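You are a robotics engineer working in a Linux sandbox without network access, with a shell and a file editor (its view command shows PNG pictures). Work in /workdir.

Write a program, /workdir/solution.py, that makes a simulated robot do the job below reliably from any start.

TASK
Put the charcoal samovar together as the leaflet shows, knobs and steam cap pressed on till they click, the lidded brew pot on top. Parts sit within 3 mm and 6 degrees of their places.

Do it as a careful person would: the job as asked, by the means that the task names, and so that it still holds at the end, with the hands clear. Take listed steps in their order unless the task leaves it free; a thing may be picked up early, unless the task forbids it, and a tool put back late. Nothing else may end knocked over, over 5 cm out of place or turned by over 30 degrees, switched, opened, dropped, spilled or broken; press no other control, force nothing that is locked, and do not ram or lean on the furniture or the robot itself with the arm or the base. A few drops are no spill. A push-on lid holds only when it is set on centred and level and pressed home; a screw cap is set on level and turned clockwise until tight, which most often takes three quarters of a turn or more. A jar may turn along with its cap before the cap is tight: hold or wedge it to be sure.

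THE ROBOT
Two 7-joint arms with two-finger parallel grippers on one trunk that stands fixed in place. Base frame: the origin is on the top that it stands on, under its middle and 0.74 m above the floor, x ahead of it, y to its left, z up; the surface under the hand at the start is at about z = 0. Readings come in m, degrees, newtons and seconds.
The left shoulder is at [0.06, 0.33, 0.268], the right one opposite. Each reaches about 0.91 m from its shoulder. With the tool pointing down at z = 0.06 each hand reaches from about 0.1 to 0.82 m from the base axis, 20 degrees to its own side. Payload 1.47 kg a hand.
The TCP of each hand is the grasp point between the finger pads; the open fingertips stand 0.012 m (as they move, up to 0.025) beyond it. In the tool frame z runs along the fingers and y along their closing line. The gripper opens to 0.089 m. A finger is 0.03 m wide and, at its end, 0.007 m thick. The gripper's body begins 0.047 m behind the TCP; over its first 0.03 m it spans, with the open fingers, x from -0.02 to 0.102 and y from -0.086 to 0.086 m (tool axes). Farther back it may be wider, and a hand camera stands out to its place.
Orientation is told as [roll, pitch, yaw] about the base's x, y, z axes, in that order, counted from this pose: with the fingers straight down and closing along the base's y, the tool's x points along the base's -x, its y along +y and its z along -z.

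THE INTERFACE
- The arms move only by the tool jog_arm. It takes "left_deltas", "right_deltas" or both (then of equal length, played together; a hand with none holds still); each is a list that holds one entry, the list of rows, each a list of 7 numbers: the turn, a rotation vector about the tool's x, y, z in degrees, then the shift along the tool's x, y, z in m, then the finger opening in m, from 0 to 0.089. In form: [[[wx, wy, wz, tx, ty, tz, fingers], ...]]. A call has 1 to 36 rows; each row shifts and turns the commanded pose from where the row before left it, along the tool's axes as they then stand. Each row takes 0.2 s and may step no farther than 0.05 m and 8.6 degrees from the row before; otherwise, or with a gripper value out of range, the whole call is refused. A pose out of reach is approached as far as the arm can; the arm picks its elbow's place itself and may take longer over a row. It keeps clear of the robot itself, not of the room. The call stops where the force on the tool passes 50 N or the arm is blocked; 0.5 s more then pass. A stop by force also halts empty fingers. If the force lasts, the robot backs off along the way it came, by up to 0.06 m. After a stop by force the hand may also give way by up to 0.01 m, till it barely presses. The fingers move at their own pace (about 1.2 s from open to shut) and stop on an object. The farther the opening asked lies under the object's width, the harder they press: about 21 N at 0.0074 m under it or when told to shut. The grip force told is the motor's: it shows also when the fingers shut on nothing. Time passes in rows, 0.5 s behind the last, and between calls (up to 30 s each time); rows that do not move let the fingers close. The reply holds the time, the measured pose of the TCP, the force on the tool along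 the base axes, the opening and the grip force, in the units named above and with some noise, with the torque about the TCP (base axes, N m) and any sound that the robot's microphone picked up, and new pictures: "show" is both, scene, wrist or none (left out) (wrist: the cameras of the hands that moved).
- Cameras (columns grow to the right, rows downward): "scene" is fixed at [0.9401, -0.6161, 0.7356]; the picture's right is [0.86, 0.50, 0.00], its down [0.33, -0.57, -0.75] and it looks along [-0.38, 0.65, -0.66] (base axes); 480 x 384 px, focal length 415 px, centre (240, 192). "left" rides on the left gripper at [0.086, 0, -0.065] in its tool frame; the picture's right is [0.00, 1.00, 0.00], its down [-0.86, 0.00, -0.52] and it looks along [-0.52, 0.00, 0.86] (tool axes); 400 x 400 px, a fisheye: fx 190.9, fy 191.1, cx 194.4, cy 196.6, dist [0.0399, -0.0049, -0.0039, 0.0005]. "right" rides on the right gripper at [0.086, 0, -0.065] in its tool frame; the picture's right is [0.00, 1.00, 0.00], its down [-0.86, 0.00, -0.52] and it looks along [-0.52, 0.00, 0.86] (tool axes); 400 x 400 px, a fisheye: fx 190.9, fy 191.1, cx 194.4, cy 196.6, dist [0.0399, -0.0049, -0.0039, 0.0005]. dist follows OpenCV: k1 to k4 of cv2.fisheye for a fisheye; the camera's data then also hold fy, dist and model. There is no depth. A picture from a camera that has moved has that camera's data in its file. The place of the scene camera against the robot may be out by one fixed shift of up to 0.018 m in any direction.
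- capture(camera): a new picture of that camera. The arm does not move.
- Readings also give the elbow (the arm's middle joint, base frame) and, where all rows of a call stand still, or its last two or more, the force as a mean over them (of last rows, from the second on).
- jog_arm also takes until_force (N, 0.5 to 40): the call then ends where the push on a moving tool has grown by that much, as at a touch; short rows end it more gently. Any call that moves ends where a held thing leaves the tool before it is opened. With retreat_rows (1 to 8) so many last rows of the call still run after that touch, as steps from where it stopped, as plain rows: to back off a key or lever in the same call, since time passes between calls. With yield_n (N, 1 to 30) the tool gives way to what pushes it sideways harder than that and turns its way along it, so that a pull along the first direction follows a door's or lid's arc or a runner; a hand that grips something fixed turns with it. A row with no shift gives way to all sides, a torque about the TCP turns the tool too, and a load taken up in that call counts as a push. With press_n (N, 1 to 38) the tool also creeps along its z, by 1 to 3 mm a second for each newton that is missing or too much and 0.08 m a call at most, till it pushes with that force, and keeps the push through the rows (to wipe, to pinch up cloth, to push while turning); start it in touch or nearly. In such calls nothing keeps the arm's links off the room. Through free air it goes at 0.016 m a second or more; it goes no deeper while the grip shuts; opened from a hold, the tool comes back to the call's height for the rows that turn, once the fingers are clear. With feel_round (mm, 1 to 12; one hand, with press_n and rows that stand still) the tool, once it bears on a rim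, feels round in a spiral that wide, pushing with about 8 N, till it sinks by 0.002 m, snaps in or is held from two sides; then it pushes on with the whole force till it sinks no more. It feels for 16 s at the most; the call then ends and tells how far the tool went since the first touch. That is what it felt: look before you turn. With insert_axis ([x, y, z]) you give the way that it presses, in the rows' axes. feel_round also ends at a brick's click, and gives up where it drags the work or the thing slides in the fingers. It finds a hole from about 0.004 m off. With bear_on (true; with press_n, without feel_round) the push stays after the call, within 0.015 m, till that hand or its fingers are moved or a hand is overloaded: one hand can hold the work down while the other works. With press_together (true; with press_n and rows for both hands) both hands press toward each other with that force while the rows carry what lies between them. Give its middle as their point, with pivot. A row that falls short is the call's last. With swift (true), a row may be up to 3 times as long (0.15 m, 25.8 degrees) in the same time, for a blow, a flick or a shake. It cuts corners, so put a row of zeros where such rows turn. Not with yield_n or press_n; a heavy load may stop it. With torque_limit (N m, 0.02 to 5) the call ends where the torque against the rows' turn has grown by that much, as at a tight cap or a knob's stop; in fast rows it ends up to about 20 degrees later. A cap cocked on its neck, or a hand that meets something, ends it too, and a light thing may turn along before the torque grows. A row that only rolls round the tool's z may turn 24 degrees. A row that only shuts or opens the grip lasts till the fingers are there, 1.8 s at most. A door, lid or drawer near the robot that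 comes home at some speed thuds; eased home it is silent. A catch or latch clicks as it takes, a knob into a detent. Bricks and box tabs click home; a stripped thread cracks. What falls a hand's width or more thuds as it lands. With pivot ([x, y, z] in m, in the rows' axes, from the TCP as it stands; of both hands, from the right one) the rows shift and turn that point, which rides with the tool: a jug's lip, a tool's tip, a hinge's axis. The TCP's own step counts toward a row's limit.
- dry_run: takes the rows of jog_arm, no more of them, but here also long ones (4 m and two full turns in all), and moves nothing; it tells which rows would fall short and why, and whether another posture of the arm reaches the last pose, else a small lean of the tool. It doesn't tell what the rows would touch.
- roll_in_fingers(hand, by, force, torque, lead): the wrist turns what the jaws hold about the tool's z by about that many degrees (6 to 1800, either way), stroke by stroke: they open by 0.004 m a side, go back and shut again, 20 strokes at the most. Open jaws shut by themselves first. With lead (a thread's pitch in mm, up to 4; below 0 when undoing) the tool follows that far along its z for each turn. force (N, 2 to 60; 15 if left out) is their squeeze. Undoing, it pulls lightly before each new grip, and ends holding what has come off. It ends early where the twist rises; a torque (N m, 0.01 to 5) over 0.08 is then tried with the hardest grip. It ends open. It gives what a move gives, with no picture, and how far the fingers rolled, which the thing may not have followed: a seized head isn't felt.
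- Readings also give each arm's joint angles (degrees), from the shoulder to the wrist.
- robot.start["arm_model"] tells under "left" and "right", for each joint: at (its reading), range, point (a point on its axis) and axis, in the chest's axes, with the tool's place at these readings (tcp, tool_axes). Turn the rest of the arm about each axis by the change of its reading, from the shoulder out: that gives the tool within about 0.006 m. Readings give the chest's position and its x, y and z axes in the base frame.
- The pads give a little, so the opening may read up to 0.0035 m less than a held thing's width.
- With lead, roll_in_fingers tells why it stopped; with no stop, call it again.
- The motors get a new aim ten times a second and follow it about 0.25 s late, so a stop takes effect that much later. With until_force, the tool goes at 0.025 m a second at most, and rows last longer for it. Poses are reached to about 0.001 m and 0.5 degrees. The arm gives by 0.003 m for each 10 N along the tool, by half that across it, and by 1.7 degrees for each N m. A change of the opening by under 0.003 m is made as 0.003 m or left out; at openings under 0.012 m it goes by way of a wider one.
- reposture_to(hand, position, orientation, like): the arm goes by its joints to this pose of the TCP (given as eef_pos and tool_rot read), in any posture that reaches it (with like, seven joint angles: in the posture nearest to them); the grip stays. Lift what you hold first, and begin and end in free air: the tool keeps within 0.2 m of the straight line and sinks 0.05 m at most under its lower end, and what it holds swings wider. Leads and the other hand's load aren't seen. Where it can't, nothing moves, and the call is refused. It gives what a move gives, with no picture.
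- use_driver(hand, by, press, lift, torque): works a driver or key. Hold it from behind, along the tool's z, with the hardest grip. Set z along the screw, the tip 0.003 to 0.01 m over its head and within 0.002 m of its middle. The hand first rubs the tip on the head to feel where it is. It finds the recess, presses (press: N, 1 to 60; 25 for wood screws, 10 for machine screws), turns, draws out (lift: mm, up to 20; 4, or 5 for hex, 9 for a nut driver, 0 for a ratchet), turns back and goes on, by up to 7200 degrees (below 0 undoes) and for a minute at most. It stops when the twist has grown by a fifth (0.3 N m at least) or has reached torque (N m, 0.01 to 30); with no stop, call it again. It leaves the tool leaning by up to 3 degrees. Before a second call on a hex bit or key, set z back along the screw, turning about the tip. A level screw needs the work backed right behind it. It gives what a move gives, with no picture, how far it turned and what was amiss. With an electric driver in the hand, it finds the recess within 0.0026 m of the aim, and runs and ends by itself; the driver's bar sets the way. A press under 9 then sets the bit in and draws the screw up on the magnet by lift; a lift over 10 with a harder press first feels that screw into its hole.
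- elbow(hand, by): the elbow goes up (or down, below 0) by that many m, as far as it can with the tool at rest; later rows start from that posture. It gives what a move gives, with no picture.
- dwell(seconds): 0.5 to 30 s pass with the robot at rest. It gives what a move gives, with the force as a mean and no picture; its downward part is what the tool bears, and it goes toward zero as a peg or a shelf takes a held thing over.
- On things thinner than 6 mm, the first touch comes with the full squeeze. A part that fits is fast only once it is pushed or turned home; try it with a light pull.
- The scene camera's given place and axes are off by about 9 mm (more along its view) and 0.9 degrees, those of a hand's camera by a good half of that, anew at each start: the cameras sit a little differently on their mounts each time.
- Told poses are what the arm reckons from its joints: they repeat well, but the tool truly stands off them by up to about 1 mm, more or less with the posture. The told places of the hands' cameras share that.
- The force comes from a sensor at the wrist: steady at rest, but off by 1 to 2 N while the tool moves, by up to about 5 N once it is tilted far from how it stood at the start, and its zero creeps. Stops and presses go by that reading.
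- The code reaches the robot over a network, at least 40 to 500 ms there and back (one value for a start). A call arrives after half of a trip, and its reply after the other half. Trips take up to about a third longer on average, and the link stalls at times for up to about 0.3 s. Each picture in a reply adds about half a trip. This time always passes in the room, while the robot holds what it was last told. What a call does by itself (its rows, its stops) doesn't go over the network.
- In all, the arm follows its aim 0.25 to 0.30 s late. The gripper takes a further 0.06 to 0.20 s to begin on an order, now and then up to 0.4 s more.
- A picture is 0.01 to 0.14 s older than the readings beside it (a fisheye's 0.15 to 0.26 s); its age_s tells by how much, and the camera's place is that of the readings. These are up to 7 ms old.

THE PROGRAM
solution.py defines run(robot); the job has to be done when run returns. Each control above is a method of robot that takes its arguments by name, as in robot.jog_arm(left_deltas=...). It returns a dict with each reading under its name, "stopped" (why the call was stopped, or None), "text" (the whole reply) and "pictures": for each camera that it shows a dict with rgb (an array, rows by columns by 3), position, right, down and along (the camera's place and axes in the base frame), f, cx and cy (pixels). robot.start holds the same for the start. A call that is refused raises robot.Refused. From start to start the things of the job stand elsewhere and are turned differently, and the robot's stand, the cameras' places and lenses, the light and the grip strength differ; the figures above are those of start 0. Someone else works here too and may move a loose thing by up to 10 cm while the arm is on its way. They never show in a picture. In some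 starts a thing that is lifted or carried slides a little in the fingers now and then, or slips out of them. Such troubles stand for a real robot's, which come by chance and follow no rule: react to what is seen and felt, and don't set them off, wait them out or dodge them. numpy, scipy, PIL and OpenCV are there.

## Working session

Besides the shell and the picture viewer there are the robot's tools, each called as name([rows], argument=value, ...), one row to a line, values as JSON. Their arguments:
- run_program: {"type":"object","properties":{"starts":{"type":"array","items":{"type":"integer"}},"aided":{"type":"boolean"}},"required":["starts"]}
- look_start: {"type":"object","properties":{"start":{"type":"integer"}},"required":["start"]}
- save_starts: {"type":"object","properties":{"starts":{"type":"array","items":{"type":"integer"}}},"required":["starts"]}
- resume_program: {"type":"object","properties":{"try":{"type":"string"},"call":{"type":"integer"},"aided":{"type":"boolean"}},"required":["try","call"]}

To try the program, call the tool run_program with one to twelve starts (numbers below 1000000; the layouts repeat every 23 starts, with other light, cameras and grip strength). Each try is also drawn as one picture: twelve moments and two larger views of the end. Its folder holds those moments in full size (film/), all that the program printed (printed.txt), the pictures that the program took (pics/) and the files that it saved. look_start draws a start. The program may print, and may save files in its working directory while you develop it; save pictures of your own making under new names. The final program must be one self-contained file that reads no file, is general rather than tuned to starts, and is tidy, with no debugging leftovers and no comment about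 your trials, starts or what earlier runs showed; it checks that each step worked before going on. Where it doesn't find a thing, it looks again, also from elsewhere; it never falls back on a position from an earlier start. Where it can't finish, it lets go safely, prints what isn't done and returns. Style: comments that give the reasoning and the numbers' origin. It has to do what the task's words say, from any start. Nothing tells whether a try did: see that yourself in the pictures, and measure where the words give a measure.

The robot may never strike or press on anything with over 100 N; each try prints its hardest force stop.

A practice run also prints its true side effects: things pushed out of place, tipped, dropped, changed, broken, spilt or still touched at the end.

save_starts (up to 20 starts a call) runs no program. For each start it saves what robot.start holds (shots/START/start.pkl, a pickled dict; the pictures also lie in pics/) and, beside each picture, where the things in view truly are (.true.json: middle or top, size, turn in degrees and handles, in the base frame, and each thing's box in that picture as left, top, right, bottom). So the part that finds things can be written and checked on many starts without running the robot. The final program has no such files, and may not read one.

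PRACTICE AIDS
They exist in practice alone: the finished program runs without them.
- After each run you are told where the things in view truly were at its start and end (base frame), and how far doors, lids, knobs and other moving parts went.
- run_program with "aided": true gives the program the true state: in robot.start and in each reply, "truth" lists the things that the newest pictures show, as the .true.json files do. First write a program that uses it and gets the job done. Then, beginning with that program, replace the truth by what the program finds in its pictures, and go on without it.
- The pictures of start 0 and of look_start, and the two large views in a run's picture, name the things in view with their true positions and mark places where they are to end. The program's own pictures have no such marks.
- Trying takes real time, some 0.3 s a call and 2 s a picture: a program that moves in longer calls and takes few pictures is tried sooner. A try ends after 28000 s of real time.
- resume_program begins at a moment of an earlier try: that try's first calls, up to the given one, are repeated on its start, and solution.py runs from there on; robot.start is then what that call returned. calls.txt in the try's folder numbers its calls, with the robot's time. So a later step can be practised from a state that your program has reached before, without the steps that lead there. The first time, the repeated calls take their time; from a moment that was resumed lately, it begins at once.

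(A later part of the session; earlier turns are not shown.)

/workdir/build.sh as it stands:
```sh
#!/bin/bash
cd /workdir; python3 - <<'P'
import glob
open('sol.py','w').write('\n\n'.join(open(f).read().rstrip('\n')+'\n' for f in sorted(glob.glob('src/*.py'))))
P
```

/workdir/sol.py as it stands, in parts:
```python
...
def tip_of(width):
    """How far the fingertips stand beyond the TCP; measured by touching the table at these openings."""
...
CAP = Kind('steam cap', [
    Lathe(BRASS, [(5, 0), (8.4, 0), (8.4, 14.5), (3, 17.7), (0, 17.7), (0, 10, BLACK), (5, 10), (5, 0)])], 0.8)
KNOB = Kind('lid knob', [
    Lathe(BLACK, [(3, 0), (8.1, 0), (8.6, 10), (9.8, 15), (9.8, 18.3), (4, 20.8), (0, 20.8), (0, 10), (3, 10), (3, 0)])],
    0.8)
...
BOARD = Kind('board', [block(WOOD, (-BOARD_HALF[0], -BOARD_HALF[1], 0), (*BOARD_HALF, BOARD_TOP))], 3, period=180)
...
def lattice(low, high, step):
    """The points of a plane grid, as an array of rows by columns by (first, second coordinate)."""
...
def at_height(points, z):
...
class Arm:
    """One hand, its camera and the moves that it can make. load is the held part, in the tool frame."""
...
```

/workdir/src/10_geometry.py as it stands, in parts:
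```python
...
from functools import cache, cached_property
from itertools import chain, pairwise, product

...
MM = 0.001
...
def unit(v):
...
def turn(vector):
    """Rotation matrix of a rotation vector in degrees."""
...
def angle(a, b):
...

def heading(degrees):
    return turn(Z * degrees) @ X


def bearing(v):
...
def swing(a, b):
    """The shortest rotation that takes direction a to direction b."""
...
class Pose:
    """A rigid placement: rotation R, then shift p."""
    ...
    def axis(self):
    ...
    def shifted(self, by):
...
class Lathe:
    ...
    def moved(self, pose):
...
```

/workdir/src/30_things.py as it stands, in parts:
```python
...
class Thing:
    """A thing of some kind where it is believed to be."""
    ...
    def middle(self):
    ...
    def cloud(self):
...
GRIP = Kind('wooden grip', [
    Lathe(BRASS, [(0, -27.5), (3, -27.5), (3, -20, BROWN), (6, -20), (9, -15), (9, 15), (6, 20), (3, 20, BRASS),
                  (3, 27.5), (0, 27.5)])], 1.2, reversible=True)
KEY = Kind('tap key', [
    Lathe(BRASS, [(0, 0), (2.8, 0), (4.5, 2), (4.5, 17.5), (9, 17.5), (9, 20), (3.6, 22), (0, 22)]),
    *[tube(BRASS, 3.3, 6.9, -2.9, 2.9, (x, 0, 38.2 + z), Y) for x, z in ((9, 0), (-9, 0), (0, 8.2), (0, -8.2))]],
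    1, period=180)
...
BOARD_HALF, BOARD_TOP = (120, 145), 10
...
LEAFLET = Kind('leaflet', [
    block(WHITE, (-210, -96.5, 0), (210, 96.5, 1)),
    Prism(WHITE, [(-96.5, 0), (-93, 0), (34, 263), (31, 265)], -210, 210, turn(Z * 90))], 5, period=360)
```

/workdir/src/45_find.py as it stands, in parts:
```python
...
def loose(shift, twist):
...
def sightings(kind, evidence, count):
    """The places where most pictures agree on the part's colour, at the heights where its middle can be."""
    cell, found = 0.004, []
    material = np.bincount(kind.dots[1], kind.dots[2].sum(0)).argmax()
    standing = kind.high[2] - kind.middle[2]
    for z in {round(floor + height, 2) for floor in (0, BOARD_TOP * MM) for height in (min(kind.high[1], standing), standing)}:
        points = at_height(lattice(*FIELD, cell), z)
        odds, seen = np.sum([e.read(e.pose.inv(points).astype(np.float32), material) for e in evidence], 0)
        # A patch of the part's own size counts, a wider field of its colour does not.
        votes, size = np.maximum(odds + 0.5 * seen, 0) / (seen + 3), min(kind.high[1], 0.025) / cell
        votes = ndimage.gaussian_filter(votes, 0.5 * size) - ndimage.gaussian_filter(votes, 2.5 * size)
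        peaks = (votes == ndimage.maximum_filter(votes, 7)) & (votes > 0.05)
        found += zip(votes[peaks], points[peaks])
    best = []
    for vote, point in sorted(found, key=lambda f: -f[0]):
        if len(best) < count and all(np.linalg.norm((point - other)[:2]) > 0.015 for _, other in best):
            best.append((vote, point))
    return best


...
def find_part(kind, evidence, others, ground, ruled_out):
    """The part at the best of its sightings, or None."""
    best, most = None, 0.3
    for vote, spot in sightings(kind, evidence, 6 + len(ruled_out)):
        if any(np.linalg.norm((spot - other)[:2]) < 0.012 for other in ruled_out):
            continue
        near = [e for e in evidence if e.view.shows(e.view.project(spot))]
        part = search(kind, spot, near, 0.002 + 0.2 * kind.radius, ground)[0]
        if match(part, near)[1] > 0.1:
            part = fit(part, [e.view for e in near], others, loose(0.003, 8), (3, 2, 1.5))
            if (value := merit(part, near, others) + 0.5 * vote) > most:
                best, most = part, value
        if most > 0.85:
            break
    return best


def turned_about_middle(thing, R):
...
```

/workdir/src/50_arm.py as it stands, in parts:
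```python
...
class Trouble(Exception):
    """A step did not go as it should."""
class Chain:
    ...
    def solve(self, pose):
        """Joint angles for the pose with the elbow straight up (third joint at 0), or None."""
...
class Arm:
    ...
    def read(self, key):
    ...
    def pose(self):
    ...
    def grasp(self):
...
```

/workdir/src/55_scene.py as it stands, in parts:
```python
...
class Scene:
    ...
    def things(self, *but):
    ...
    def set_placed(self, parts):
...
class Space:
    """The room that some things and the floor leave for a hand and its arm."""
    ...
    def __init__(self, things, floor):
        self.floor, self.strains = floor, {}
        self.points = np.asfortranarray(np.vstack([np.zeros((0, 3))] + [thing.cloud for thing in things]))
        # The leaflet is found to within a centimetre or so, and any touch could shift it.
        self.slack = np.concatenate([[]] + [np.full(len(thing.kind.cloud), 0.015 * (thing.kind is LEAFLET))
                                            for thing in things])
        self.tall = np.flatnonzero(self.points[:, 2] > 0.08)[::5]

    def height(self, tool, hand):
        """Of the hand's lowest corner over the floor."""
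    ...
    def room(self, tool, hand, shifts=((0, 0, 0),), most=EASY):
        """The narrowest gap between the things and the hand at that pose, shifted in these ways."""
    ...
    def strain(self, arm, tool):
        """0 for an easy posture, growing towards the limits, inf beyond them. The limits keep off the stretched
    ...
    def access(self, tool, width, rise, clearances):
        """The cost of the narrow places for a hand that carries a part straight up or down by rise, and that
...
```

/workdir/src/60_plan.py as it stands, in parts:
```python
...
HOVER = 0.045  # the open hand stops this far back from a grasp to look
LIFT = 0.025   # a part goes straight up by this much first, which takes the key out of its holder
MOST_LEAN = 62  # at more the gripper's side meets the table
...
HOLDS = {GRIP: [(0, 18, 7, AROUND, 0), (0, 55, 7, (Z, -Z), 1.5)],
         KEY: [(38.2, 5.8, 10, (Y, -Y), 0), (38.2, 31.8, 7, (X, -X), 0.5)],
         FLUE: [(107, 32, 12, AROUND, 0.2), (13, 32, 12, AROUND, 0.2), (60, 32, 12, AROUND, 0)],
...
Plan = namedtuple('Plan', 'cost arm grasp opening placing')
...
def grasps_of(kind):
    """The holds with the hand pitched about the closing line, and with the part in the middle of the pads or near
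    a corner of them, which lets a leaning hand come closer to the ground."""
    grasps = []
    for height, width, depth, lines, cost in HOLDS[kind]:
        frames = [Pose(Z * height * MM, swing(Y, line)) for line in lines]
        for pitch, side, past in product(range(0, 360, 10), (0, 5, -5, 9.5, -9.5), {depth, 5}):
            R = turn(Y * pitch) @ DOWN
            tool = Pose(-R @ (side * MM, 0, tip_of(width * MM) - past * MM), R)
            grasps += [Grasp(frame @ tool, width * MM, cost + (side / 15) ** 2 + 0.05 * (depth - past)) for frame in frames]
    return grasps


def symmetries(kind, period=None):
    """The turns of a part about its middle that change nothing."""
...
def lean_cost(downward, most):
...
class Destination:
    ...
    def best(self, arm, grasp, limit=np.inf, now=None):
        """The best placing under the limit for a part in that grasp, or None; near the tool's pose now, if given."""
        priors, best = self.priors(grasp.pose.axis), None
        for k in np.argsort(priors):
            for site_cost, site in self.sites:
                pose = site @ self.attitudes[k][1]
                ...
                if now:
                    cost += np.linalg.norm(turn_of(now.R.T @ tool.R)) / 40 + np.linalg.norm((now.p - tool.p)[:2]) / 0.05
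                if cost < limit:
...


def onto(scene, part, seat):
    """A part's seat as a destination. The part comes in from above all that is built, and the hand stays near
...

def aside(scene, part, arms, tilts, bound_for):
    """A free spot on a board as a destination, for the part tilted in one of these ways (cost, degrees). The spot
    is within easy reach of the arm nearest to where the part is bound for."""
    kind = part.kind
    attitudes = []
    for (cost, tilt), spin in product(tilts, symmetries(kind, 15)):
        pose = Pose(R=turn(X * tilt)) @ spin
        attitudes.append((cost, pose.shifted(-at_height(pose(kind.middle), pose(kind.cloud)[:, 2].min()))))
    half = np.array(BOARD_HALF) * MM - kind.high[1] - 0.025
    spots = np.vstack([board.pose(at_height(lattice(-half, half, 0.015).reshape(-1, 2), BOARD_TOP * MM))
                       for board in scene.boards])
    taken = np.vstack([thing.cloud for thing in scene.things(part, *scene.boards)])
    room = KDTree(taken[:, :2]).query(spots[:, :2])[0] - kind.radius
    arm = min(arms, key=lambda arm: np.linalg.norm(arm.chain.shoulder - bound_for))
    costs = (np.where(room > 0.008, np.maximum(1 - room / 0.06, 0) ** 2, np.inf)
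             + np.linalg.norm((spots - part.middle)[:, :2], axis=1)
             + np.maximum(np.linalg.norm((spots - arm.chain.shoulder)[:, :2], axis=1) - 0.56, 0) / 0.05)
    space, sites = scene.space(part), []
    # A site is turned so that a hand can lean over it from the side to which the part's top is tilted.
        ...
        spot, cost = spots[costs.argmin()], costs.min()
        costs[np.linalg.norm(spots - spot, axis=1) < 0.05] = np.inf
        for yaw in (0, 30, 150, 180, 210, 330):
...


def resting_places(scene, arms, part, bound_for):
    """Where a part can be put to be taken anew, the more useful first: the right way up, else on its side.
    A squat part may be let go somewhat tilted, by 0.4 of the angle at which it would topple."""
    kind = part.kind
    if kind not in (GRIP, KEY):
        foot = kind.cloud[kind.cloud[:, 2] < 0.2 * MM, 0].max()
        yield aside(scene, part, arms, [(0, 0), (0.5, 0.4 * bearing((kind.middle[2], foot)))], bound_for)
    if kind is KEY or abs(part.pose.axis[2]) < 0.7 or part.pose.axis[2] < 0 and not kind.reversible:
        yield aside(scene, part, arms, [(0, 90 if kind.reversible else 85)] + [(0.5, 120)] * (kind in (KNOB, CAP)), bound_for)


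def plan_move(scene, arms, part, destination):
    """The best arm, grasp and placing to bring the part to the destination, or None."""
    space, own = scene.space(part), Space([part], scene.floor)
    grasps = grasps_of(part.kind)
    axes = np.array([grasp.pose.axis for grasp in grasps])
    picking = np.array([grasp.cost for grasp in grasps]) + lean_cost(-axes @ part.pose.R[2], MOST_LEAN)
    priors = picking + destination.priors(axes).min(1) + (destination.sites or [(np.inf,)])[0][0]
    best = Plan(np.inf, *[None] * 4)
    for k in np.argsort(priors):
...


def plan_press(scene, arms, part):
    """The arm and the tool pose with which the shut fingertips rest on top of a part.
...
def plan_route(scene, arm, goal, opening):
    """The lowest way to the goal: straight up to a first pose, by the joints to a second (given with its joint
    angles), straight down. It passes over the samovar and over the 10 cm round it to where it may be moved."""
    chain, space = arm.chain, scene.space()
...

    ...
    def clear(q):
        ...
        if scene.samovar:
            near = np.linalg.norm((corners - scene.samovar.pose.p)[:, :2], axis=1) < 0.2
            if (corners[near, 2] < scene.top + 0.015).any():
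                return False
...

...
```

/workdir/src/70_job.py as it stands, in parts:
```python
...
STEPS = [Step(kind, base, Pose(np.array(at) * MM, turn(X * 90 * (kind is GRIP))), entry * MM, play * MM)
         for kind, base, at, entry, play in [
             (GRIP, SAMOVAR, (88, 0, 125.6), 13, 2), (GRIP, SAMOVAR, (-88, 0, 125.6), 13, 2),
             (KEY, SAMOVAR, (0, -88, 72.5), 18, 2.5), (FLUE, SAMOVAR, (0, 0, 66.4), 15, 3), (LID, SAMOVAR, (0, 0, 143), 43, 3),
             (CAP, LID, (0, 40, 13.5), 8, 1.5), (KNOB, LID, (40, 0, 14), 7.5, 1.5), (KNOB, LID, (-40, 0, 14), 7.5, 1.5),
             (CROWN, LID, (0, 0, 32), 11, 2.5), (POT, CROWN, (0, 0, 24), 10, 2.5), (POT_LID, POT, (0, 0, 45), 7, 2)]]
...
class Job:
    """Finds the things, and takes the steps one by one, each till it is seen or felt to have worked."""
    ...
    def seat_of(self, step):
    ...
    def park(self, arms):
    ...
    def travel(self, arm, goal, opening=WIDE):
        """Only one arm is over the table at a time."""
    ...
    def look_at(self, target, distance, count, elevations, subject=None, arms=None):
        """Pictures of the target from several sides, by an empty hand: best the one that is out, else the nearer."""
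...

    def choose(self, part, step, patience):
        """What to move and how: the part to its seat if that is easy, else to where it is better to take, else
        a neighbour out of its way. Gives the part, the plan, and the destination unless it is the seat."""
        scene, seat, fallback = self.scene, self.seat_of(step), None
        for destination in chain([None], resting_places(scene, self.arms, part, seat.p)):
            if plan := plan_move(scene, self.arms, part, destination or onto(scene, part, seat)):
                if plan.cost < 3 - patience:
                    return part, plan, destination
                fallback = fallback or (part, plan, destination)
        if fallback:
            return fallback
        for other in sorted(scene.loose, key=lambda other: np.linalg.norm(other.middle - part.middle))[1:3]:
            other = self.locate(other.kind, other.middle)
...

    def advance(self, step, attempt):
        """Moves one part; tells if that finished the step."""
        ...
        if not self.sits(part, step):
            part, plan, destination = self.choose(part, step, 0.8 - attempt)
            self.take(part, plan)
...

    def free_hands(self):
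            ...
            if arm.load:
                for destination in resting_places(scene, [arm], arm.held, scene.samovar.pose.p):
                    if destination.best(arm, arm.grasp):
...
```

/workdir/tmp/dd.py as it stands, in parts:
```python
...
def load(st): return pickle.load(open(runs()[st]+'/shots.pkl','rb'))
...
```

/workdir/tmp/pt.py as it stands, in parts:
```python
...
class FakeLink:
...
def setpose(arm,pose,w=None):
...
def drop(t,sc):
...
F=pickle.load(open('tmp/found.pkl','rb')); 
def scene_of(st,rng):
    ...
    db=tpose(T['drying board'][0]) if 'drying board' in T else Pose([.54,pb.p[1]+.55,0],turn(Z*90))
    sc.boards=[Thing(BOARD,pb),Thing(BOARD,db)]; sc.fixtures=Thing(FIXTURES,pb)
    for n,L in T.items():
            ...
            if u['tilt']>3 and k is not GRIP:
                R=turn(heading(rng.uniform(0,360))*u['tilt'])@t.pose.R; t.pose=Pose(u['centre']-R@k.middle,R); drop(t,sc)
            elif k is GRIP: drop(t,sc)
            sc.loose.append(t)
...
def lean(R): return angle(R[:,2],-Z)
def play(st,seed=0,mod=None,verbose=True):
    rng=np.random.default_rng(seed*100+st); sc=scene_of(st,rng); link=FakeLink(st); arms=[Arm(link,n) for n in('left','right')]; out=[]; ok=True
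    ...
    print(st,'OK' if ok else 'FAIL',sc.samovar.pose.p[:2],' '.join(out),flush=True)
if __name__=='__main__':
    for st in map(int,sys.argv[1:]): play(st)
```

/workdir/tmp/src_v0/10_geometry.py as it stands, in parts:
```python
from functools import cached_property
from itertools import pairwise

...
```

```bash
cd /workdir && cat > tmp/ed.py <<'E'
def sub(f,a,b):
    f='/workdir/src/'+f if not f.startswith(('src/','tmp/','/')) else f
    s=open(f).read(); assert s.count(a)==1,(f,a,s.count(a)); open(f,'w').write(s.replace(a,b))
def between(f,a,b,new):
    f='/workdir/src/'+f if not f.startswith(('src/','tmp/','/')) else f
    s=open(f).read(); assert s.count(a)==1,(a,s.count(a)); i=s.index(a); j=s.index(b,i+1) if b else len(s); open(f,'w').write(s[:i]+new+s[j:])
E
./py - <<'E'
from ed import *
sub('10_geometry.py','import chain, pairwise','import pairwise')
sub('70_job.py','''        scene, seat, fallback = self.scene, self.seat_of(step), None
        for destination in chain([None], resting_places(scene, self.arms, part, seat.p)):
            if plan := plan_move(scene, self.arms, part, destination or onto(scene, part, seat)):
                if plan.cost < 3 - patience:
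                    return part, plan, destination
                fallback = fallback or (part, plan, destination)
        if fallback:
            return fallback
''','''        scene, seat, easy = self.scene, self.seat_of(step), 2.2 + attempt
        options = [(part, plan_move(scene, self.arms, part, onto(scene, part, seat)), None)]
        rests = resting_places(scene, self.arms, part, seat.p)
        while not (options[-1][1] and options[-1][1].cost < easy) and (rest := next(rests, None)):
            options.append((part, plan_move(scene, self.arms, part, rest), rest))
        if options := [option for option in options if option[1]]:
            return options[-1] if options[-1][1].cost < easy else options[0]
''')
sub('70_job.py','def choose(self, part, step, patience):','def choose(self, part, step, attempt):')
sub('70_job.py','self.choose(part, step, 0.8 - attempt)','self.choose(part, step, attempt)')
sub('60_plan.py','''    angles), straight down. It passes over the samovar and over the 10 cm round it to where it may be moved."""''','''    angles), straight down. Since anything may have been moved by 10 cm, it passes over the height of the standing
    flue, and over the samovar's within that much of it."""''')
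sub('60_plan.py','''            near = np.linalg.norm((corners - scene.samovar.pose.p)[:, :2], axis=1) < 0.2
            if (corners[near, 2] < scene.top + 0.015).any():''','''            near = np.linalg.norm((corners - scene.samovar.pose.p)[:, :2], axis=1) < 0.2
            if (corners[:, 2] < np.where(near, scene.top, 0.13) + 0.015).any():''')
between('tmp/pt.py','def play(','if __name__','''def play(st,seed=0,mod=None,sc=None):
    rng=np.random.default_rng(seed*100+st); sc=sc or scene_of(st,rng); link=FakeLink(st); out=[]; ok=True
    job=Job.__new__(Job); job.link=link; job.scene=sc; arms=job.arms=[Arm(link,n) for n in('left','right')]
    for a in arms: setpose(a,a.berth)
    if mod: mod(sc,rng)
    def go(arm,goal,op):
        try: plan_route(sc,arm,goal,op)
        except Trouble:
            out.append('NOROUTE'); pickle.dump(([(t.kind.name,t.pose) for t in sc.things()],len(sc.placed),arm.name,arm.pose,arm.width,arm.load and (arm.load.kind.name,arm.load.pose),goal,op),open(f'tmp/noroute{st}.pkl','wb'))
        setpose(arm,goal,None if arm.load else op)
    job.go=go
    for a in arms: a.look=lambda:None
    def locate(kind,near):
        part=min((p for p in sc.loose if p.kind is kind),key=lambda p:np.linalg.norm(p.middle-near))
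        V=job.look_at(part.middle,.13+kind.radius,3,(58,45,72),part)
        if len(V)<3: out.append(f'V{len(V)}')
        return part
    job.locate=locate
    for step in STEPS:
        t0=time.time()
        for k in range(6):
            mine=part=locate(step.kind,job.seat_of(step).p)
            try: part,plan,dest=job.choose(part,step,k)
            except Trouble: out.append(f'{part.kind.name} STUCK t{angle(part.pose.axis,Z):.0f}'); ok=False; break
            how=('N>' if part is not mine else 'R>') if dest else ''; rise=(dest or onto(sc,part,job.seat_of(step))).rise
            pick=part.pose@plan.grasp.pose; put=plan.placing.pose@plan.grasp.pose; arm=plan.arm
            out.append(f"{how}{part.kind.name[-4:]}:{arm.name[0]}{plan.cost:.1f}/{lean(pick.R):.0f}/{lean(put.R):.0f}"+(f"/t{angle(plan.placing.pose.axis,Z):.0f}" if how else '')+('E' if abs(plan.grasp.pose.R[2,1])>.9 else ''))
            job.travel(arm,pick.shifted(-HOVER*pick.axis),plan.opening); sc.loose.remove(part); arm.load=Thing(part.kind,plan.grasp.pose.inv); setpose(arm,pick.shifted(Z*LIFT),plan.grasp.width)
            job.travel(arm,put.shifted(Z*rise)); arm.load=None; setpose(arm,put.shifted(-HOVER*put.axis),plan.placing.opening)
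            part.pose=plan.placing.pose; sc.loose.append(part)
            if not dest: break
            tl=angle(part.pose.axis,Z)
            if tl<30 or(tl>150 and part.kind.reversible): part.pose=turned_about_middle(part,swing(part.pose.axis,Z*np.sign(part.pose.axis[2]))).pose
            elif tl>100: part.pose=turned_about_middle(part,swing(part.pose.axis,unit(at_height(part.pose.axis,0.1)))).pose
            drop(part,sc)
        else: out.append('LOOP'); ok=False
        part=mine; part.pose=job.seat_of(step)
        if step.kind in(CAP,KNOB):
            arm,tool=plan_press(sc,arms,part); job.travel(arm,tool.shifted(Z*.02),0); out.append(f'P{lean(tool.R):.0f}')
        else:
            V=job.look_at(part.middle,.13+part.kind.radius,2,(45,58,35),part)
        sc.loose.remove(part); sc.set_placed(sc.placed+[part])
        if time.time()-t0>12: out.append(f'[{time.time()-t0:.0f}s]')
    job.park(arms)
    print(st,'OK' if ok else 'FAIL',sc.samovar.pose.p[:2],' '.join(out),flush=True)
''')
sub('tmp/pt.py',"""    sc.boards=[Thing(BOARD,pb)""","""    if st in F and st not in(1,15):
        for n,p,R in F[st]:
            if n=='polishing board': pb=Pose(p,R)
            if n=='drying board': db=Pose(p,R)
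    sc.boards=[Thing(BOARD,pb)""")
E
./build.sh; ./py -c "
import pickle; F=pickle.load(open('tmp/found.pkl','rb')); print(F.keys(), [(n,p.round(3)) for n,p,R in F[7]])"
(./py tmp/pt.py 0 1 2 3 4 5 6 7 8 9 10 11 > tmp/pt_a.txt 2>&1 & ./py tmp/pt.py 12 13 14 15 16 17 18 19 20 21 22 > tmp/pt_b.txt 2>&1; wait); cat tmp/pt_a.txt tmp/pt_b.txt
```

```text
dict_keys([16, 21, 0, 1, 13, 15, 19, 2, 3, 5, 7, 8]) [('samovar', array([ 0.526, -0.052,  0.   ])), ('leaflet', array([ 0.198, -0.038,  0.   ])), ('polishing board', array([ 0.54 , -0.315, -0.   ])), ('drying board', array([ 0.546,  0.248, -0.   ])), ('ring lid', array([0.397, 0.328, 0.007])), ('flue', array([ 0.435, -0.427,  0.011])), ('brew pot', array([0.54 , 0.179, 0.01 ])), ('crown', array([0.551, 0.317, 0.009])), ('pot lid', array([0.658, 0.191, 0.009])), ('tap key', array([ 0.699, -0.29 ,  0.014])), ('wooden grip', array([ 0.688, -0.175,  0.008])), ('wooden grip', array([ 0.305, -0.249,  0.008])), ('lid knob', array([ 0.495, -0.241,  0.029])), ('lid knob', array([ 0.68 , -0.435,  0.008])), ('steam cap', array([ 0.439, -0.309,  0.009]))]
0 OK [0.48 0.  ] grip:r1.8/0/0 grip:r2.4/10/5E  key:r0.5/0/0 flue:r0.2/0/0  lid:l0.1/0/0  cap:r0.4/10/10 P10 knob:r0.2/0/0 P10 R>knob:r2.2/1/5/t85 R>knob:l1.8/45/26/t15 knob:l0.2/0/0 P10 rown:l0.0/0/0  pot:l0.0/0/0  lid:l0.0/0/0
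1 OK [ 0.6  -0.06] grip:r0.4/0/15 grip:r0.8/0/0  key:r0.5/0/0 R>flue:r0.8/0/0/t90 flue:r2.9/61/30  lid:l0.2/0/0  cap:r0.5/10/10 P10 knob:r0.3/0/0 P10 R>knob:r1.5/16/15/t85 R>knob:r1.6/25/45/t15 knob:r0.1/0/0 P10 rown:l0.1/0/0  pot:l0.1/0/0  lid:l0.3/10/10
2 OK [0.58 0.03] grip:r1.2/10/18 grip:r1.1/10/10 R> key:l1.1/20/5/t85  key:l1.7/35/50 flue:r0.2/0/0  lid:l0.1/0/0  cap:l0.4/10/10 P10 knob:r0.1/0/0 P10 knob:r0.2/0/0 P10 rown:l0.1/23/0  pot:l0.0/0/0  lid:l0.9/27/10
3 OK [ 0.61 -0.05] grip:r0.7/0/15 grip:r1.5/10/10  key:r0.6/10/10 flue:r0.2/0/0  lid:r0.1/0/0 R> cap:r1.6/30/30/t120 R> cap:r2.1/43/23/t17  cap:r0.4/10/10 P10 knob:r0.1/0/0 P10 knob:r0.8/10/10 P10 rown:l0.1/0/0  pot:l0.2/10/10  lid:l0.3/10/10
4 OK [0.56 0.07] grip:r1.2/0/0 grip:r0.7/0/15  key:l0.5/0/0 flue:r0.2/0/0  lid:l0.2/0/0  cap:r0.4/10/10 P10 knob:l0.2/0/0 P10 knob:r0.2/0/0 P10 rown:l0.3/16/10  pot:l0.0/0/0  lid:l0.0/0/0
5 OK [0.57 0.09] grip:r0.8/10/10 grip:l2.2/0/0E  key:r0.5/0/0 flue:r0.4/0/0  lid:l0.1/0/0  cap:r1.0/10/10 P10 R>knob:l1.6/20/20/t120 R>knob:l1.7/43/26/t15 knob:l0.2/0/0 P10 knob:r0.2/0/0 P10 rown:l0.0/0/0  pot:l0.0/0/0  lid:l0.0/0/0
6 OK [ 0.57 -0.03] R>grip:r1.6/0/0/t90 grip:r0.4/0/15 grip:r0.7/0/15  key:r0.6/10/10 flue:r0.2/0/0  lid:l0.1/0/0  cap:r0.4/10/10 P10 knob:r0.3/0/0 P10 knob:r0.9/10/10 P10 rown:l0.1/20/0  pot:l0.0/0/0  lid:l0.0/0/0
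7 FAIL [ 0.53 -0.05] N> cap:r0.3/0/0/t0 N>knob:r0.3/0/0/t0 N>knob:r0.7/0/0/t0 N>flue:r1.9/0/0/t0 N>flue:r1.6/0/0/t0 N>flue:r1.6/0/0/t0 LOOP [51s] grip:r2.0/10/18 N>knob:r0.7/0/0/t0 N>knob:r2.6/0/0/t0 N>flue:r6.0/0/0/t0 N>flue:r6.0/0/0/t0 N>flue:r6.0/0/0/t0 N>flue:r6.0/0/0/t0 LOOP [173s] flue:r0.2/0/0  lid:l0.3/10/10  cap:r0.4/10/10 P10 knob:r0.1/0/0 P10 knob:r0.2/0/0 P10 rown:l0.1/0/0  pot:l0.0/0/0  lid:l0.0/0/0
8 OK [0.62 0.02] grip:r0.4/0/15 grip:r1.1/18/10  key:r0.6/0/0 flue:r0.3/0/0  lid:l0.1/13/0  cap:r0.9/10/10 P10 knob:r0.7/0/0 P10 knob:r0.4/10/10 P10 rown:l0.1/0/0  pot:l0.0/0/0  lid:l0.4/27/10
9 FAIL [ 0.61 -0.04] grip:r0.6/10/18 grip:r1.0/0/0  key:r0.5/0/0 flue:r0.2/0/0  lid:l0.2/10/10 N>knob:r0.1/0/0/t0 N>knob:r0.0/0/0/t0 N>knob:r0.0/0/0/t0 N>knob:r0.0/0/0/t0 N>knob:r0.0/0/0/t0 N>knob:r0.0/0/0/t0 LOOP P10 R>knob:r1.4/23/5/t85 R>knob:r1.9/45/25/t15 knob:r0.2/0/0 P10 knob:r0.2/0/0 P10 rown:l0.1/0/0  pot:l0.1/0/0  lid:l0.3/10/10
10 OK [ 0.51 -0.08] grip:r0.8/0/15 grip:r0.5/0/15  key:r0.5/0/0 flue:r0.2/0/0  lid:l0.2/11/0  cap:r0.4/10/10 P10 knob:r0.1/0/0 P10 knob:r0.4/10/10 P10 rown:l0.1/19/0  pot:l0.0/0/0  lid:l0.1/0/0
11 OK [0.5  0.04] grip:l1.3/10/18 NOROUTE grip:l0.7/0/15  key:l0.5/0/0 flue:r0.2/0/0  lid:l0.1/0/0  cap:r0.4/10/10 P10 knob:l0.8/10/10 P10 knob:r0.7/0/0 P10 rown:l0.2/0/0  pot:l0.0/0/0  lid:l0.0/0/0
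12 OK [0.49 0.08] grip:l0.7/0/15 grip:r0.7/0/15  key:r1.3/20/20 flue:r0.2/0/0  lid:l0.2/0/0  cap:r0.4/10/10 P10 R>knob:l1.1/15/5/t85 knob:l3.0/55/30 P10 knob:l0.1/0/0 P10 rown:l0.4/6/20  pot:l0.1/0/0  lid:l0.0/0/0
13 FAIL [ 0.65 -0.02] N> key:r1.4/40/45/t85 N> cap:r0.5/0/0/t0 N> cap:r0.1/0/0/t0 N> cap:r0.1/0/0/t0 N> cap:r0.1/0/0/t0 N> cap:r0.1/0/0/t0 LOOP grip:r0.7/0/15 R> key:r0.1/5/5/t85 R> key:r0.1/5/5/t85 R> key:r0.1/5/5/t85 R> key:r0.1/5/5/t85 R> key:r0.1/5/5/t85 R> key:r0.1/5/5/t85 LOOP flue:r0.3/10/10  lid:l0.2/10/10  cap:r0.8/0/0 P10 knob:r0.4/10/10 P10 knob:r0.2/0/0 P10 rown:l0.5/12/20  pot:r0.1/0/0  lid:l0.3/10/10
14 OK [ 0.54 -0.02] grip:r0.6/10/18 grip:r0.7/0/15  key:r0.5/0/0 flue:r0.2/0/0  lid:l0.1/0/0  cap:r0.4/10/10 P10 knob:r0.1/0/0 P10 knob:r0.2/0/0 P10 rown:l0.0/0/0  pot:l0.0/0/0  lid:l0.7/28/10
15 OK [ 0.63 -0.01] grip:r1.4/10/10 grip:r2.8/10/10  key:r0.5/0/0 flue:r0.3/0/0  lid:r0.1/10/0  cap:r0.8/0/0 P10 knob:r0.3/0/0 P10 knob:r0.2/0/0 P10 rown:l0.5/2/20  pot:l0.1/0/0  lid:l0.3/19/10
16 OK [ 0.57 -0.08] grip:r0.7/0/15 grip:r0.6/0/15  key:r0.5/0/0 R>flue:r1.4/10/10/t90 R>flue:r2.7/50/40/t180 flue:r0.2/0/0  lid:r0.1/0/0  cap:r0.4/10/10 P10 R>knob:r1.7/30/30/t120 R>knob:r2.1/12/11/t85E R>knob:r1.7/25/45/t15 knob:r0.2/0/0 P10 R>knob:r1.6/23/45/t15 knob:r0.1/0/0 P10 rown:l0.0/0/0  pot:l0.0/0/0  lid:l0.3/10/10
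17 FAIL [0.49 0.02] grip:r0.9/0/15 grip:r0.6/10/18  key:r0.5/0/0 R>flue:l0.9/0/0/t90 flue:l2.9/61/30  lid:l0.1/0/0  cap:l0.4/10/10 P10 knob:r0.1/0/0 P10 N> pot:l0.1/0/0/t0 N> pot:l0.0/0/0/t0 N> pot:l0.0/0/0/t0 N> pot:l0.0/0/0/t0 N> pot:l0.0/0/0/t0 N> pot:l0.0/0/0/t0 LOOP P10 [83s] rown:l0.0/0/0  pot:l0.0/0/0  lid:l0.1/0/0
18 OK [0.56 0.02] grip:r2.5/10/5E grip:r0.7/0/15  key:r0.5/0/0 flue:r0.2/0/0  lid:l0.3/0/0  cap:r0.4/0/0 P10 knob:l0.1/0/0 P10 R>knob:r1.4/4/5/t85 R>knob:l1.9/25/45/t15 knob:l0.2/0/0 P10 rown:l0.2/0/0  pot:l0.0/0/0  lid:l0.0/0/0
19 OK [0.59 0.05] grip:r0.9/10/10 grip:r1.4/0/15  key:l0.5/0/0 flue:l1.7/48/30  lid:l0.1/0/0  cap:l0.4/10/10 P10 R>knob:l1.3/15/5/t85 R>knob:l1.7/25/45/t15 knob:l0.2/0/0 P10 knob:l0.1/0/0 P10 rown:l0.1/0/0  pot:l0.0/0/0  lid:l0.0/0/0
20 OK [ 0.55 -0.01] grip:r0.7/0/15 grip:r1.2/10/18  key:r0.5/0/0 flue:r0.2/0/0  lid:l0.1/12/0  cap:r0.4/10/10 P10 R>knob:l1.7/15/5/t85 R>knob:r1.8/45/26/t15 knob:r0.2/0/0 P10 knob:r0.2/0/0 P10 rown:l0.1/0/0  pot:l0.0/0/0  lid:l0.0/0/0
21 OK [ 0.49 -0.06] grip:r1.1/10/18 grip:r1.1/10/10  key:r0.5/0/0 R>flue:r1.1/10/10/t90 flue:r2.9/61/30  lid:l0.1/0/0 R> cap:r0.3/6/5/t85 R> cap:r2.1/45/23/t17  cap:r0.4/10/10 P10 knob:r0.2/0/0 P10 knob:r0.1/0/0 P10 rown:l0.2/10/10  pot:l0.0/0/0  lid:l0.0/0/0
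22 OK [ 0.47 -0.05] grip:r1.8/10/10 grip:r0.4/0/15  key:r0.5/0/0 flue:r0.2/0/0  lid:r0.1/11/0  cap:r0.5/10/10 P10 knob:r0.2/0/0 P10 knob:r0.1/0/0 P10 rown:l0.1/0/0  pot:l0.0/0/0  lid:l0.0/0/0
```

```bash
cd /workdir && cat > tmp/q3.py <<'E'
from pt import *
from collections import Counter
def why(sc,arms,part):
    space,own=sc.space(part),Space([part],sc.floor); C=Counter(); okk=[]
    for g in grasps_of(part.kind):
        tool=part.pose@g.pose
        if lean(tool.R)>MOST_LEAN: continue
        if space.height(tool,hand_at(g.width))<.0007: C['height']+=1; continue
        if own.room(tool,hand_at(g.width+.0015))<=0: C['own']+=1; continue
        if min(space.strain(a,tool) for a in arms)==np.inf: C['strain']+=1; continue
        n,op=space.access(tool,g.width,LIFT,(.02,.011,.006))
        if op is None: C['access']+=1; continue
        if own.room(tool,hand_at(op),np.linspace(0,-HOVER,6)[:,None]*tool.axis)<MM: C['own2']+=1; continue
        C['ok']+=1; okk.append((round(g.cost+n,1),round(lean(tool.R)),g.width))
    print(part.kind.name,part.middle.round(3),part.pose.axis,dict(C),sorted(okk)[:4])
if __name__=='__main__':
  for st,kinds in((7,(GRIP,KEY)),(13,(GRIP,)),(17,(KNOB,))):
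    rng=np.random.default_rng(st); sc=scene_of(st,rng); link=FakeLink(st); arms=[Arm(link,n) for n in('left','right')]
    print(st,[(b.pose.p.round(3),round(bearing(b.pose.R[:,0]))) for b in sc.boards],sc.leaflet.pose.p,bearing(sc.leaflet.pose.R[:,0]))
    for p in sc.loose:
        if p.kind in kinds and abs(p.pose.axis[2])<.5: why(sc,arms,p)
E
./py tmp/q3.py; ./py tmp/q2.py 7 13 17 >/dev/null
```

```text
7 [(array([ 0.54, -0.32, -0.  ]), 90), (array([ 0.55,  0.25, -0.  ]), 85)] [ 0.2  -0.04  0.  ] 90.0
tap key [ 0.72 -0.28  0.01] [-0.58 -0.77 -0.28] {'height': 380} []
wooden grip [ 0.69 -0.17  0.01] [ 1.   -0.03  0.  ] {'height': 1949, 'strain': 20, 'ok': 67, 'access': 4} [(np.float64(1.5), 0, 0.018000000000000002), (np.float64(1.5), 0, 0.018000000000000002), (np.float64(1.5), 10, 0.018000000000000002), (np.float64(1.5), 10, 0.018000000000000002)]
wooden grip [ 0.31 -0.25  0.01] [ 0.17 -0.98  0.  ] {'height': 1929, 'access': 51, 'strain': 60} []
13 [(array([ 0.54, -0.32, -0.  ]), 90), (array([ 0.54,  0.24, -0.  ]), 87)] [ 0.2  -0.04  0.  ] 96.00000000000001
wooden grip [ 0.7  -0.29  0.01] [-0.14  0.99  0.  ] {'height': 1967, 'access': 14, 'strain': 59} []
wooden grip [ 0.49 -0.22  0.02] [-0.26  0.97  0.  ] {'height': 1923, 'ok': 100, 'access': 6, 'strain': 11} [(np.float64(0.2), 10, 0.018000000000000002), (np.float64(0.2), 10, 0.018000000000000002), (np.float64(0.3), 0, 0.018000000000000002), (np.float64(0.3), 0, 0.018000000000000002)]
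17 [(array([ 0.55, -0.22,  0.  ]), 85), (array([0.54, 0.33, 0.  ]), 90)] [ 0.21 -0.03  0.  ] 102.0
lid knob [ 0.44 -0.39  0.01] [ 0.84 -0.53  0.1 ] {'height': 2814, 'ok': 81, 'strain': 38, 'own': 27} [(np.float64(0.0), 4, 0.019600000000000003), (np.float64(0.0), 4, 0.019600000000000003), (np.float64(0.0), 6, 0.019600000000000003), (np.float64(0.0), 6, 0.019600000000000003)]
```

View /workdir/tmp/a.png

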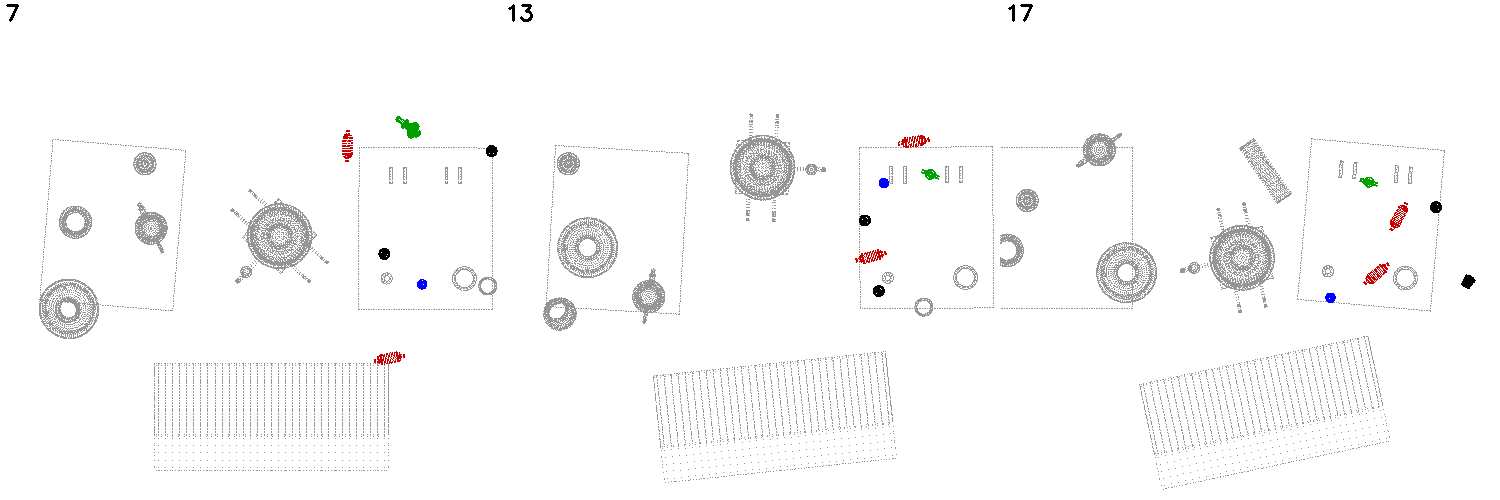

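```bash
cd /workdir && ./py - <<'E'
from ed import *
sub('30_things.py',"turn(Z * 90))], 5, period=360)","turn(Z * 90))], 5, period=360)\nLEAFLET.cloud = LEAFLET.cloud[LEAFLET.cloud[:, 2] > 0.025]  # parts may lie against its foot, where a touch is harmless")
sub('55_scene.py','''        # The leaflet is found to within a centimetre or so, and any touch could shift it.
        self.slack = np.concatenate([[]] + [np.full(len(thing.kind.cloud), 0.015 * (thing.kind is LEAFLET))
                                            for thing in things])''','''        # The leaflet is found to within a centimetre or so, and a touch high up could tip it.
        self.slack = np.concatenate([[]] + [np.minimum(thing.cloud[:, 2] / 12, 0.015) * (thing.kind is LEAFLET)
                                            for thing in things])''')
sub('60_plan.py',"(0, 5, -5, 9.5, -9.5), {depth, 5}):","(0, 5, -5, 9.5, -9.5, 12, -12), {depth, min(depth - 2, 5)}):")
sub('60_plan.py',"(38.2, 31.8, 7, (X, -X), 0.5)]","(38.2, 31.8, 7, (X, -X), 0.5), (38.2, 31.8, 4.5, (X, -X), 0.7)]")
between('60_plan.py','def aside(','    space, sites = scene.space(part)','''def aside(scene, part, arms, tilts, bound_for):
    """A free spot on a board as a destination, for the part tilted in one of these ways (cost, degrees). The spot is
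    within easy reach of the arm that is nearest now, and of the other if only that can go on to where it is bound."""
    kind = part.kind
    attitudes = []
    for (cost, tilt), spin in product(tilts, symmetries(kind, 15)):
        pose = Pose(R=turn(X * tilt)) @ spin
        attitudes.append((cost, pose.shifted(-at_height(pose(kind.middle), pose(kind.cloud)[:, 2].min()))))
    half = np.array(BOARD_HALF) * MM - kind.high[1] - 0.025
    spots = np.vstack([board.pose(at_height(lattice(-half, half, 0.015).reshape(-1, 2), BOARD_TOP * MM))
                       for board in scene.boards])
    taken = np.vstack([thing.cloud for thing in scene.things(*scene.boards)])
    room = KDTree(taken[:, :2]).query(spots[:, :2])[0] - kind.radius
    costs = np.where(room > 0.008, np.maximum(1 - room / 0.06, 0) ** 2, np.inf) + span(spots, part.middle)
    arm = min(arms, key=lambda arm: span(arm.chain.shoulder, part.middle))
    for carrier in [arm] if span(arm.chain.shoulder, bound_for) < 0.68 else arms:
        costs += np.maximum(span(spots, carrier.chain.shoulder) - 0.56, 0) / 0.05
''')
sub('60_plan.py',"costs[np.linalg.norm(spots - spot, axis=1) < 0.05]","costs[span(spots, spot) < 0.05]")
sub('60_plan.py',"np.linalg.norm((now.p - tool.p)[:2])","span(now.p, tool.p)")
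sub('60_plan.py',"np.linalg.norm((corners - scene.samovar.pose.p)[:, :2], axis=1)","span(corners, scene.samovar.pose.p)")
sub('45_find.py',"np.linalg.norm((point - other)[:2])","span(point, other)")
sub('45_find.py',"np.linalg.norm((spot - other)[:2])","span(spot, other)")
sub('10_geometry.py','def heading(','''def span(a, b):
    """The distance between points as seen from above."""
    return np.linalg.norm((a - b)[..., :2], axis=-1)


def heading(''')
between('60_plan.py','def resting_places(','def plan_move(','''def resting_places(scene, arms, part, bound_for):
    """Where a part can be put to be taken anew, and whether that rights it: on its foot, or else on its side.
    A squat part may be let go somewhat tilted, by 0.4 of the angle at which it would topple."""
    kind = part.kind
    tipped = (abs(part.pose.axis[2]) if kind.reversible else part.pose.axis[2]) < 0.7
    if kind is not GRIP:
        foot = kind.cloud[kind.cloud[:, 2] < 0.2 * MM, 0].max()
        tilts = [(1.5, 0)] if kind is KEY else [(0, 0), (0.5, 0.4 * bearing((kind.middle[2], foot)))]
        yield aside(scene, part, arms, tilts, bound_for), tipped
    if tipped or kind is KEY:
        tilts = [(0, 90 if kind.reversible else 85)] + [(0.5, 120)] * (kind in (KNOB, CAP))
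        yield aside(scene, part, arms, tilts, bound_for), False


''')
sub('60_plan.py','''    picking = np.array([grasp.cost for grasp in grasps]) + lean_cost(-axes @ part.pose.R[2], MOST_LEAN)
''','''    # A part that is held far to one side of its middle would swing down in the fingers.
    levers = span(part.pose([grasp.pose(Z * tip_of(grasp.width)) for grasp in grasps]), part.middle)
    picking = (np.array([grasp.cost for grasp in grasps]) + lean_cost(-axes @ part.pose.R[2], MOST_LEAN)
               + (np.maximum(levers - 0.02, 0) / 0.02) ** 2)
''')
between('70_job.py','    def choose(','    def advance(','''    def best_move(self, part, seat, attempt):
        """The plan that takes the part to its seat, or to where it is better to take, and that resting place.
        A detour that does not right the part must save more with every attempt."""
        best, least = None, np.inf
        if plan := plan_move(self.scene, self.arms, part, onto(self.scene, part, seat)):
            best, least = (plan, None), plan.cost
        for rest, rights_it in resting_places(self.scene, self.arms, part, seat.p) if least > 1.8 else ():
            surcharge = 0.5 if rights_it else 1.8 + attempt
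            if plan := plan_move(self.scene, self.arms, part, rest, least - surcharge):
                best, least = (plan, rest), plan.cost + surcharge
        return best

    def choose(self, part, step, attempt):
        """What to move, how, and where to unless it is the seat: the part, or else a neighbour that is in the way."""
        scene, seat = self.scene, self.seat_of(step)
        if move := self.best_move(part, seat, attempt):
            return part, *move
        for other in [other for other in scene.loose if other is not part and span(other.middle, part.middle) < 0.13]:
            scene.loose.remove(other)
            in_the_way = self.best_move(part, seat, attempt)
            scene.loose.append(other)
            if in_the_way:
                other = self.locate(other.kind, other.middle)
                for rest, _ in resting_places(scene, self.arms, other, seat.p):
                    if plan := plan_move(scene, self.arms, other, rest):
                        return other, plan, rest
        raise Trouble(f'no hand can get at the {part.kind.name}')

''')
sub('70_job.py',"for destination in resting_places(scene, [arm]","for destination, _ in resting_places(scene, [arm]")
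sub('60_plan.py','''def plan_move(scene, arms, part, destination):
    """The best arm, grasp and placing to bring the part to the destination, or None."""''','''def plan_move(scene, arms, part, destination, limit=np.inf):
    """The best arm, grasp and placing to bring the part to the destination at a cost under the limit, or None."""''')
sub('60_plan.py',"best = Plan(np.inf, *[None] * 4)","best = Plan(limit, *[None] * 4)")
sub('tmp/pt.py',"R=turn(heading(rng.uniform(0,360))*u['tilt'])@t.pose.R;","R=turn((heading(rng.uniform(0,360)) if k is not KEY else t.pose.R[:,0]*rng.choice([-1,1]))*u['tilt'])@t.pose.R;")
sub('tmp/pt.py',"            elif k is GRIP: drop(t,sc)","            else: drop(t,sc)")
E
./build.sh; cat > tmp/q4.py <<'E'
from pt import *
th,n,an,pose,w,load,goal,op=pickle.load(open(f'tmp/noroute{sys.argv[1]}.pkl','rb'))
link=FakeLink(11); arm=Arm(link,an); print(an,pose.p,lean(pose.R),arm.chain.solve(pose),w,load and load[0],'->',goal.p,lean(goal.R),arm.chain.solve(goal),op)
for h in np.arange(0,.3,.04): print(round(h,2),arm.chain.solve(pose.shifted(Z*h)),arm.chain.solve(goal.shifted(Z*h)))
E
./py tmp/q4.py 11;  (./py tmp/pt.py 1 7 9 12 2 > tmp/pt_a.txt 2>&1 & ./py tmp/pt.py 13 16 17 21 0 > tmp/pt_b.txt 2>&1; wait); cat tmp/pt_a.txt tmp/pt_b.txt
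```

```text
left [ 0.51 -0.11  0.06] 9.999999999999975 [42.89 48.65  0.   71.32  5.16 68.89 26.67] 0.018000000000000002 wooden grip -> [0.5  0.13 0.2 ] 17.963860129831343 [ 16.72   7.93   0.   112.76  18.76  66.07   6.73] 0.089
0.0 [42.89 48.65  0.   71.32  5.16 68.89 26.67] [ 16.72   7.93   0.   112.76  18.76  66.07   6.73]
0.04 [42.84 45.97  0.   69.23  5.01 73.64 27.06] [ 16.42   5.89   0.   108.67  17.96  71.94   8.53]
0.08 [42.79 44.1   0.   65.81  4.89 78.92 27.48] [ 16.13   4.73   0.   103.61  17.44  77.99  10.21]
0.12 [42.73 43.2   0.   60.78  4.81 84.82 27.93] [15.85  4.37  0.   97.61 17.11 84.14 11.86]
0.16 [42.66 43.61  0.   53.6   4.78 91.58 28.44] [15.57  4.91  0.   90.51 16.99 90.49 13.52]
0.2 [ 42.58  46.99   0.    41.18   4.85 100.6   29.11] [15.27  6.49  0.   82.04 17.09 97.17 15.25]
0.24 None [ 14.94   9.4    0.    71.57  17.49 104.48  17.22]
0.28 None [ 14.51  14.44   0.    57.65  18.39 113.06  19.69]
1 OK [ 0.6  -0.06] grip:r0.4/0/15 grip:r0.8/0/0  key:r0.5/0/0 R>flue:r0.8/0/0/t90 flue:r3.1/61/30  lid:l0.2/0/0  cap:r0.4/0/0 P10 knob:r0.3/0/0 P10 R>knob:r2.6/44/25/t15 knob:r0.1/0/0 P10 rown:l0.1/0/0  pot:l0.1/0/0  lid:l0.3/10/10
7 OK [ 0.53 -0.05] grip:r3.4/10/5E grip:r2.0/10/18 R> key:r1.1/6/15/t85  key:r1.9/35/50 flue:r0.2/0/0  lid:l0.3/10/10  cap:r0.4/10/10 P10 knob:r0.2/0/0 P10 knob:r0.1/0/0 P10 rown:l0.0/0/0  pot:l0.0/0/0  lid:l0.0/0/0
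9 OK [ 0.61 -0.04] grip:r0.6/10/18 grip:r1.0/0/0  key:r0.5/0/0 flue:r0.2/0/0  lid:l0.2/10/10  cap:r0.6/0/0 P10 R>knob:r1.4/23/5/t85 R>knob:r1.8/45/26/t15 knob:r0.2/0/0 P10 knob:r0.2/0/0 P10 rown:l0.1/0/0  pot:l0.1/0/0  lid:l0.3/10/10
12 OK [0.49 0.08] grip:l0.7/0/15 grip:r0.7/0/15  key:r1.3/20/20 flue:r0.2/0/0  lid:l0.2/0/0  cap:l0.4/0/0 P10 R>knob:l0.9/15/5/t85 R>knob:r1.8/25/45/t15 knob:l0.1/0/0 P10 knob:r0.2/0/0 P10 rown:l0.4/6/20  pot:l0.0/0/0  lid:l0.0/0/0
2 OK [0.58 0.03] grip:r1.2/10/18 grip:r1.1/10/10  key:l1.3/17/50 flue:r0.2/0/0  lid:l0.1/0/0  cap:r0.4/0/0 P10 knob:r0.1/0/0 P10 knob:r0.2/0/0 P10 rown:l0.1/23/0  pot:l0.0/0/0  lid:l0.8/15/20
13 OK [ 0.65 -0.02] grip:r3.7/0/15E grip:r0.7/0/15  key:r0.5/0/0 flue:r0.4/10/10  lid:l0.2/10/10  cap:r0.8/10/10 P10 knob:r0.4/10/10 P10 knob:r0.2/0/0 P10 rown:l0.5/12/20  pot:r0.1/0/0  lid:l0.3/10/10
16 OK [ 0.57 -0.08] grip:r0.7/0/15 grip:r0.6/0/15  key:r0.5/0/0 R>flue:r1.4/10/10/t90 flue:r5.8/61/30  lid:r0.1/0/0  cap:r0.4/10/10 P10 R>knob:r1.7/30/32/t120 R>knob:r1.8/23/45/t15 R>knob:r2.0/12/11/t85E R>knob:r2.4/25/45/t15 knob:r0.1/0/0 P10 knob:r0.1/0/0 P10 rown:l0.0/0/0  pot:l0.0/0/0  lid:l0.3/10/10
17 OK [0.49 0.02] grip:r0.9/0/15 grip:r0.6/10/18  key:r0.5/0/0 R>flue:l0.6/0/0/t90 flue:r3.7/61/30  lid:l0.1/0/0  cap:l0.4/0/0 P10 knob:r0.1/0/0 P10 R>knob:r0.2/4/5/t85 R>knob:r1.9/45/26/t15 knob:r0.2/0/0 P10 rown:l0.0/0/0  pot:l0.0/0/0  lid:l0.1/0/0
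21 OK [ 0.49 -0.06] grip:r1.1/10/18 grip:r1.1/10/10  key:r0.5/0/0 R>flue:r1.1/10/10/t90 flue:r3.0/61/30  lid:r0.1/0/0 R> cap:r0.2/6/5/t85 R> cap:r2.1/45/23/t17  cap:r0.4/0/0 P10 knob:r0.2/0/0 P10 knob:r0.1/0/0 P10 rown:l0.2/10/10  pot:l0.0/0/0  lid:l0.0/0/0
0 OK [0.48 0.  ] grip:r1.8/0/0 grip:r2.4/10/5E  key:r0.5/0/0 flue:r0.2/0/0  lid:l0.1/0/0  cap:r0.4/0/0 P10 knob:r0.2/0/0 P10 R>knob:r1.3/1/5/t85 R>knob:r1.7/25/45/t15 knob:r0.1/0/0 P10 rown:l0.0/0/0  pot:l0.0/0/0  lid:l0.0/0/0
```

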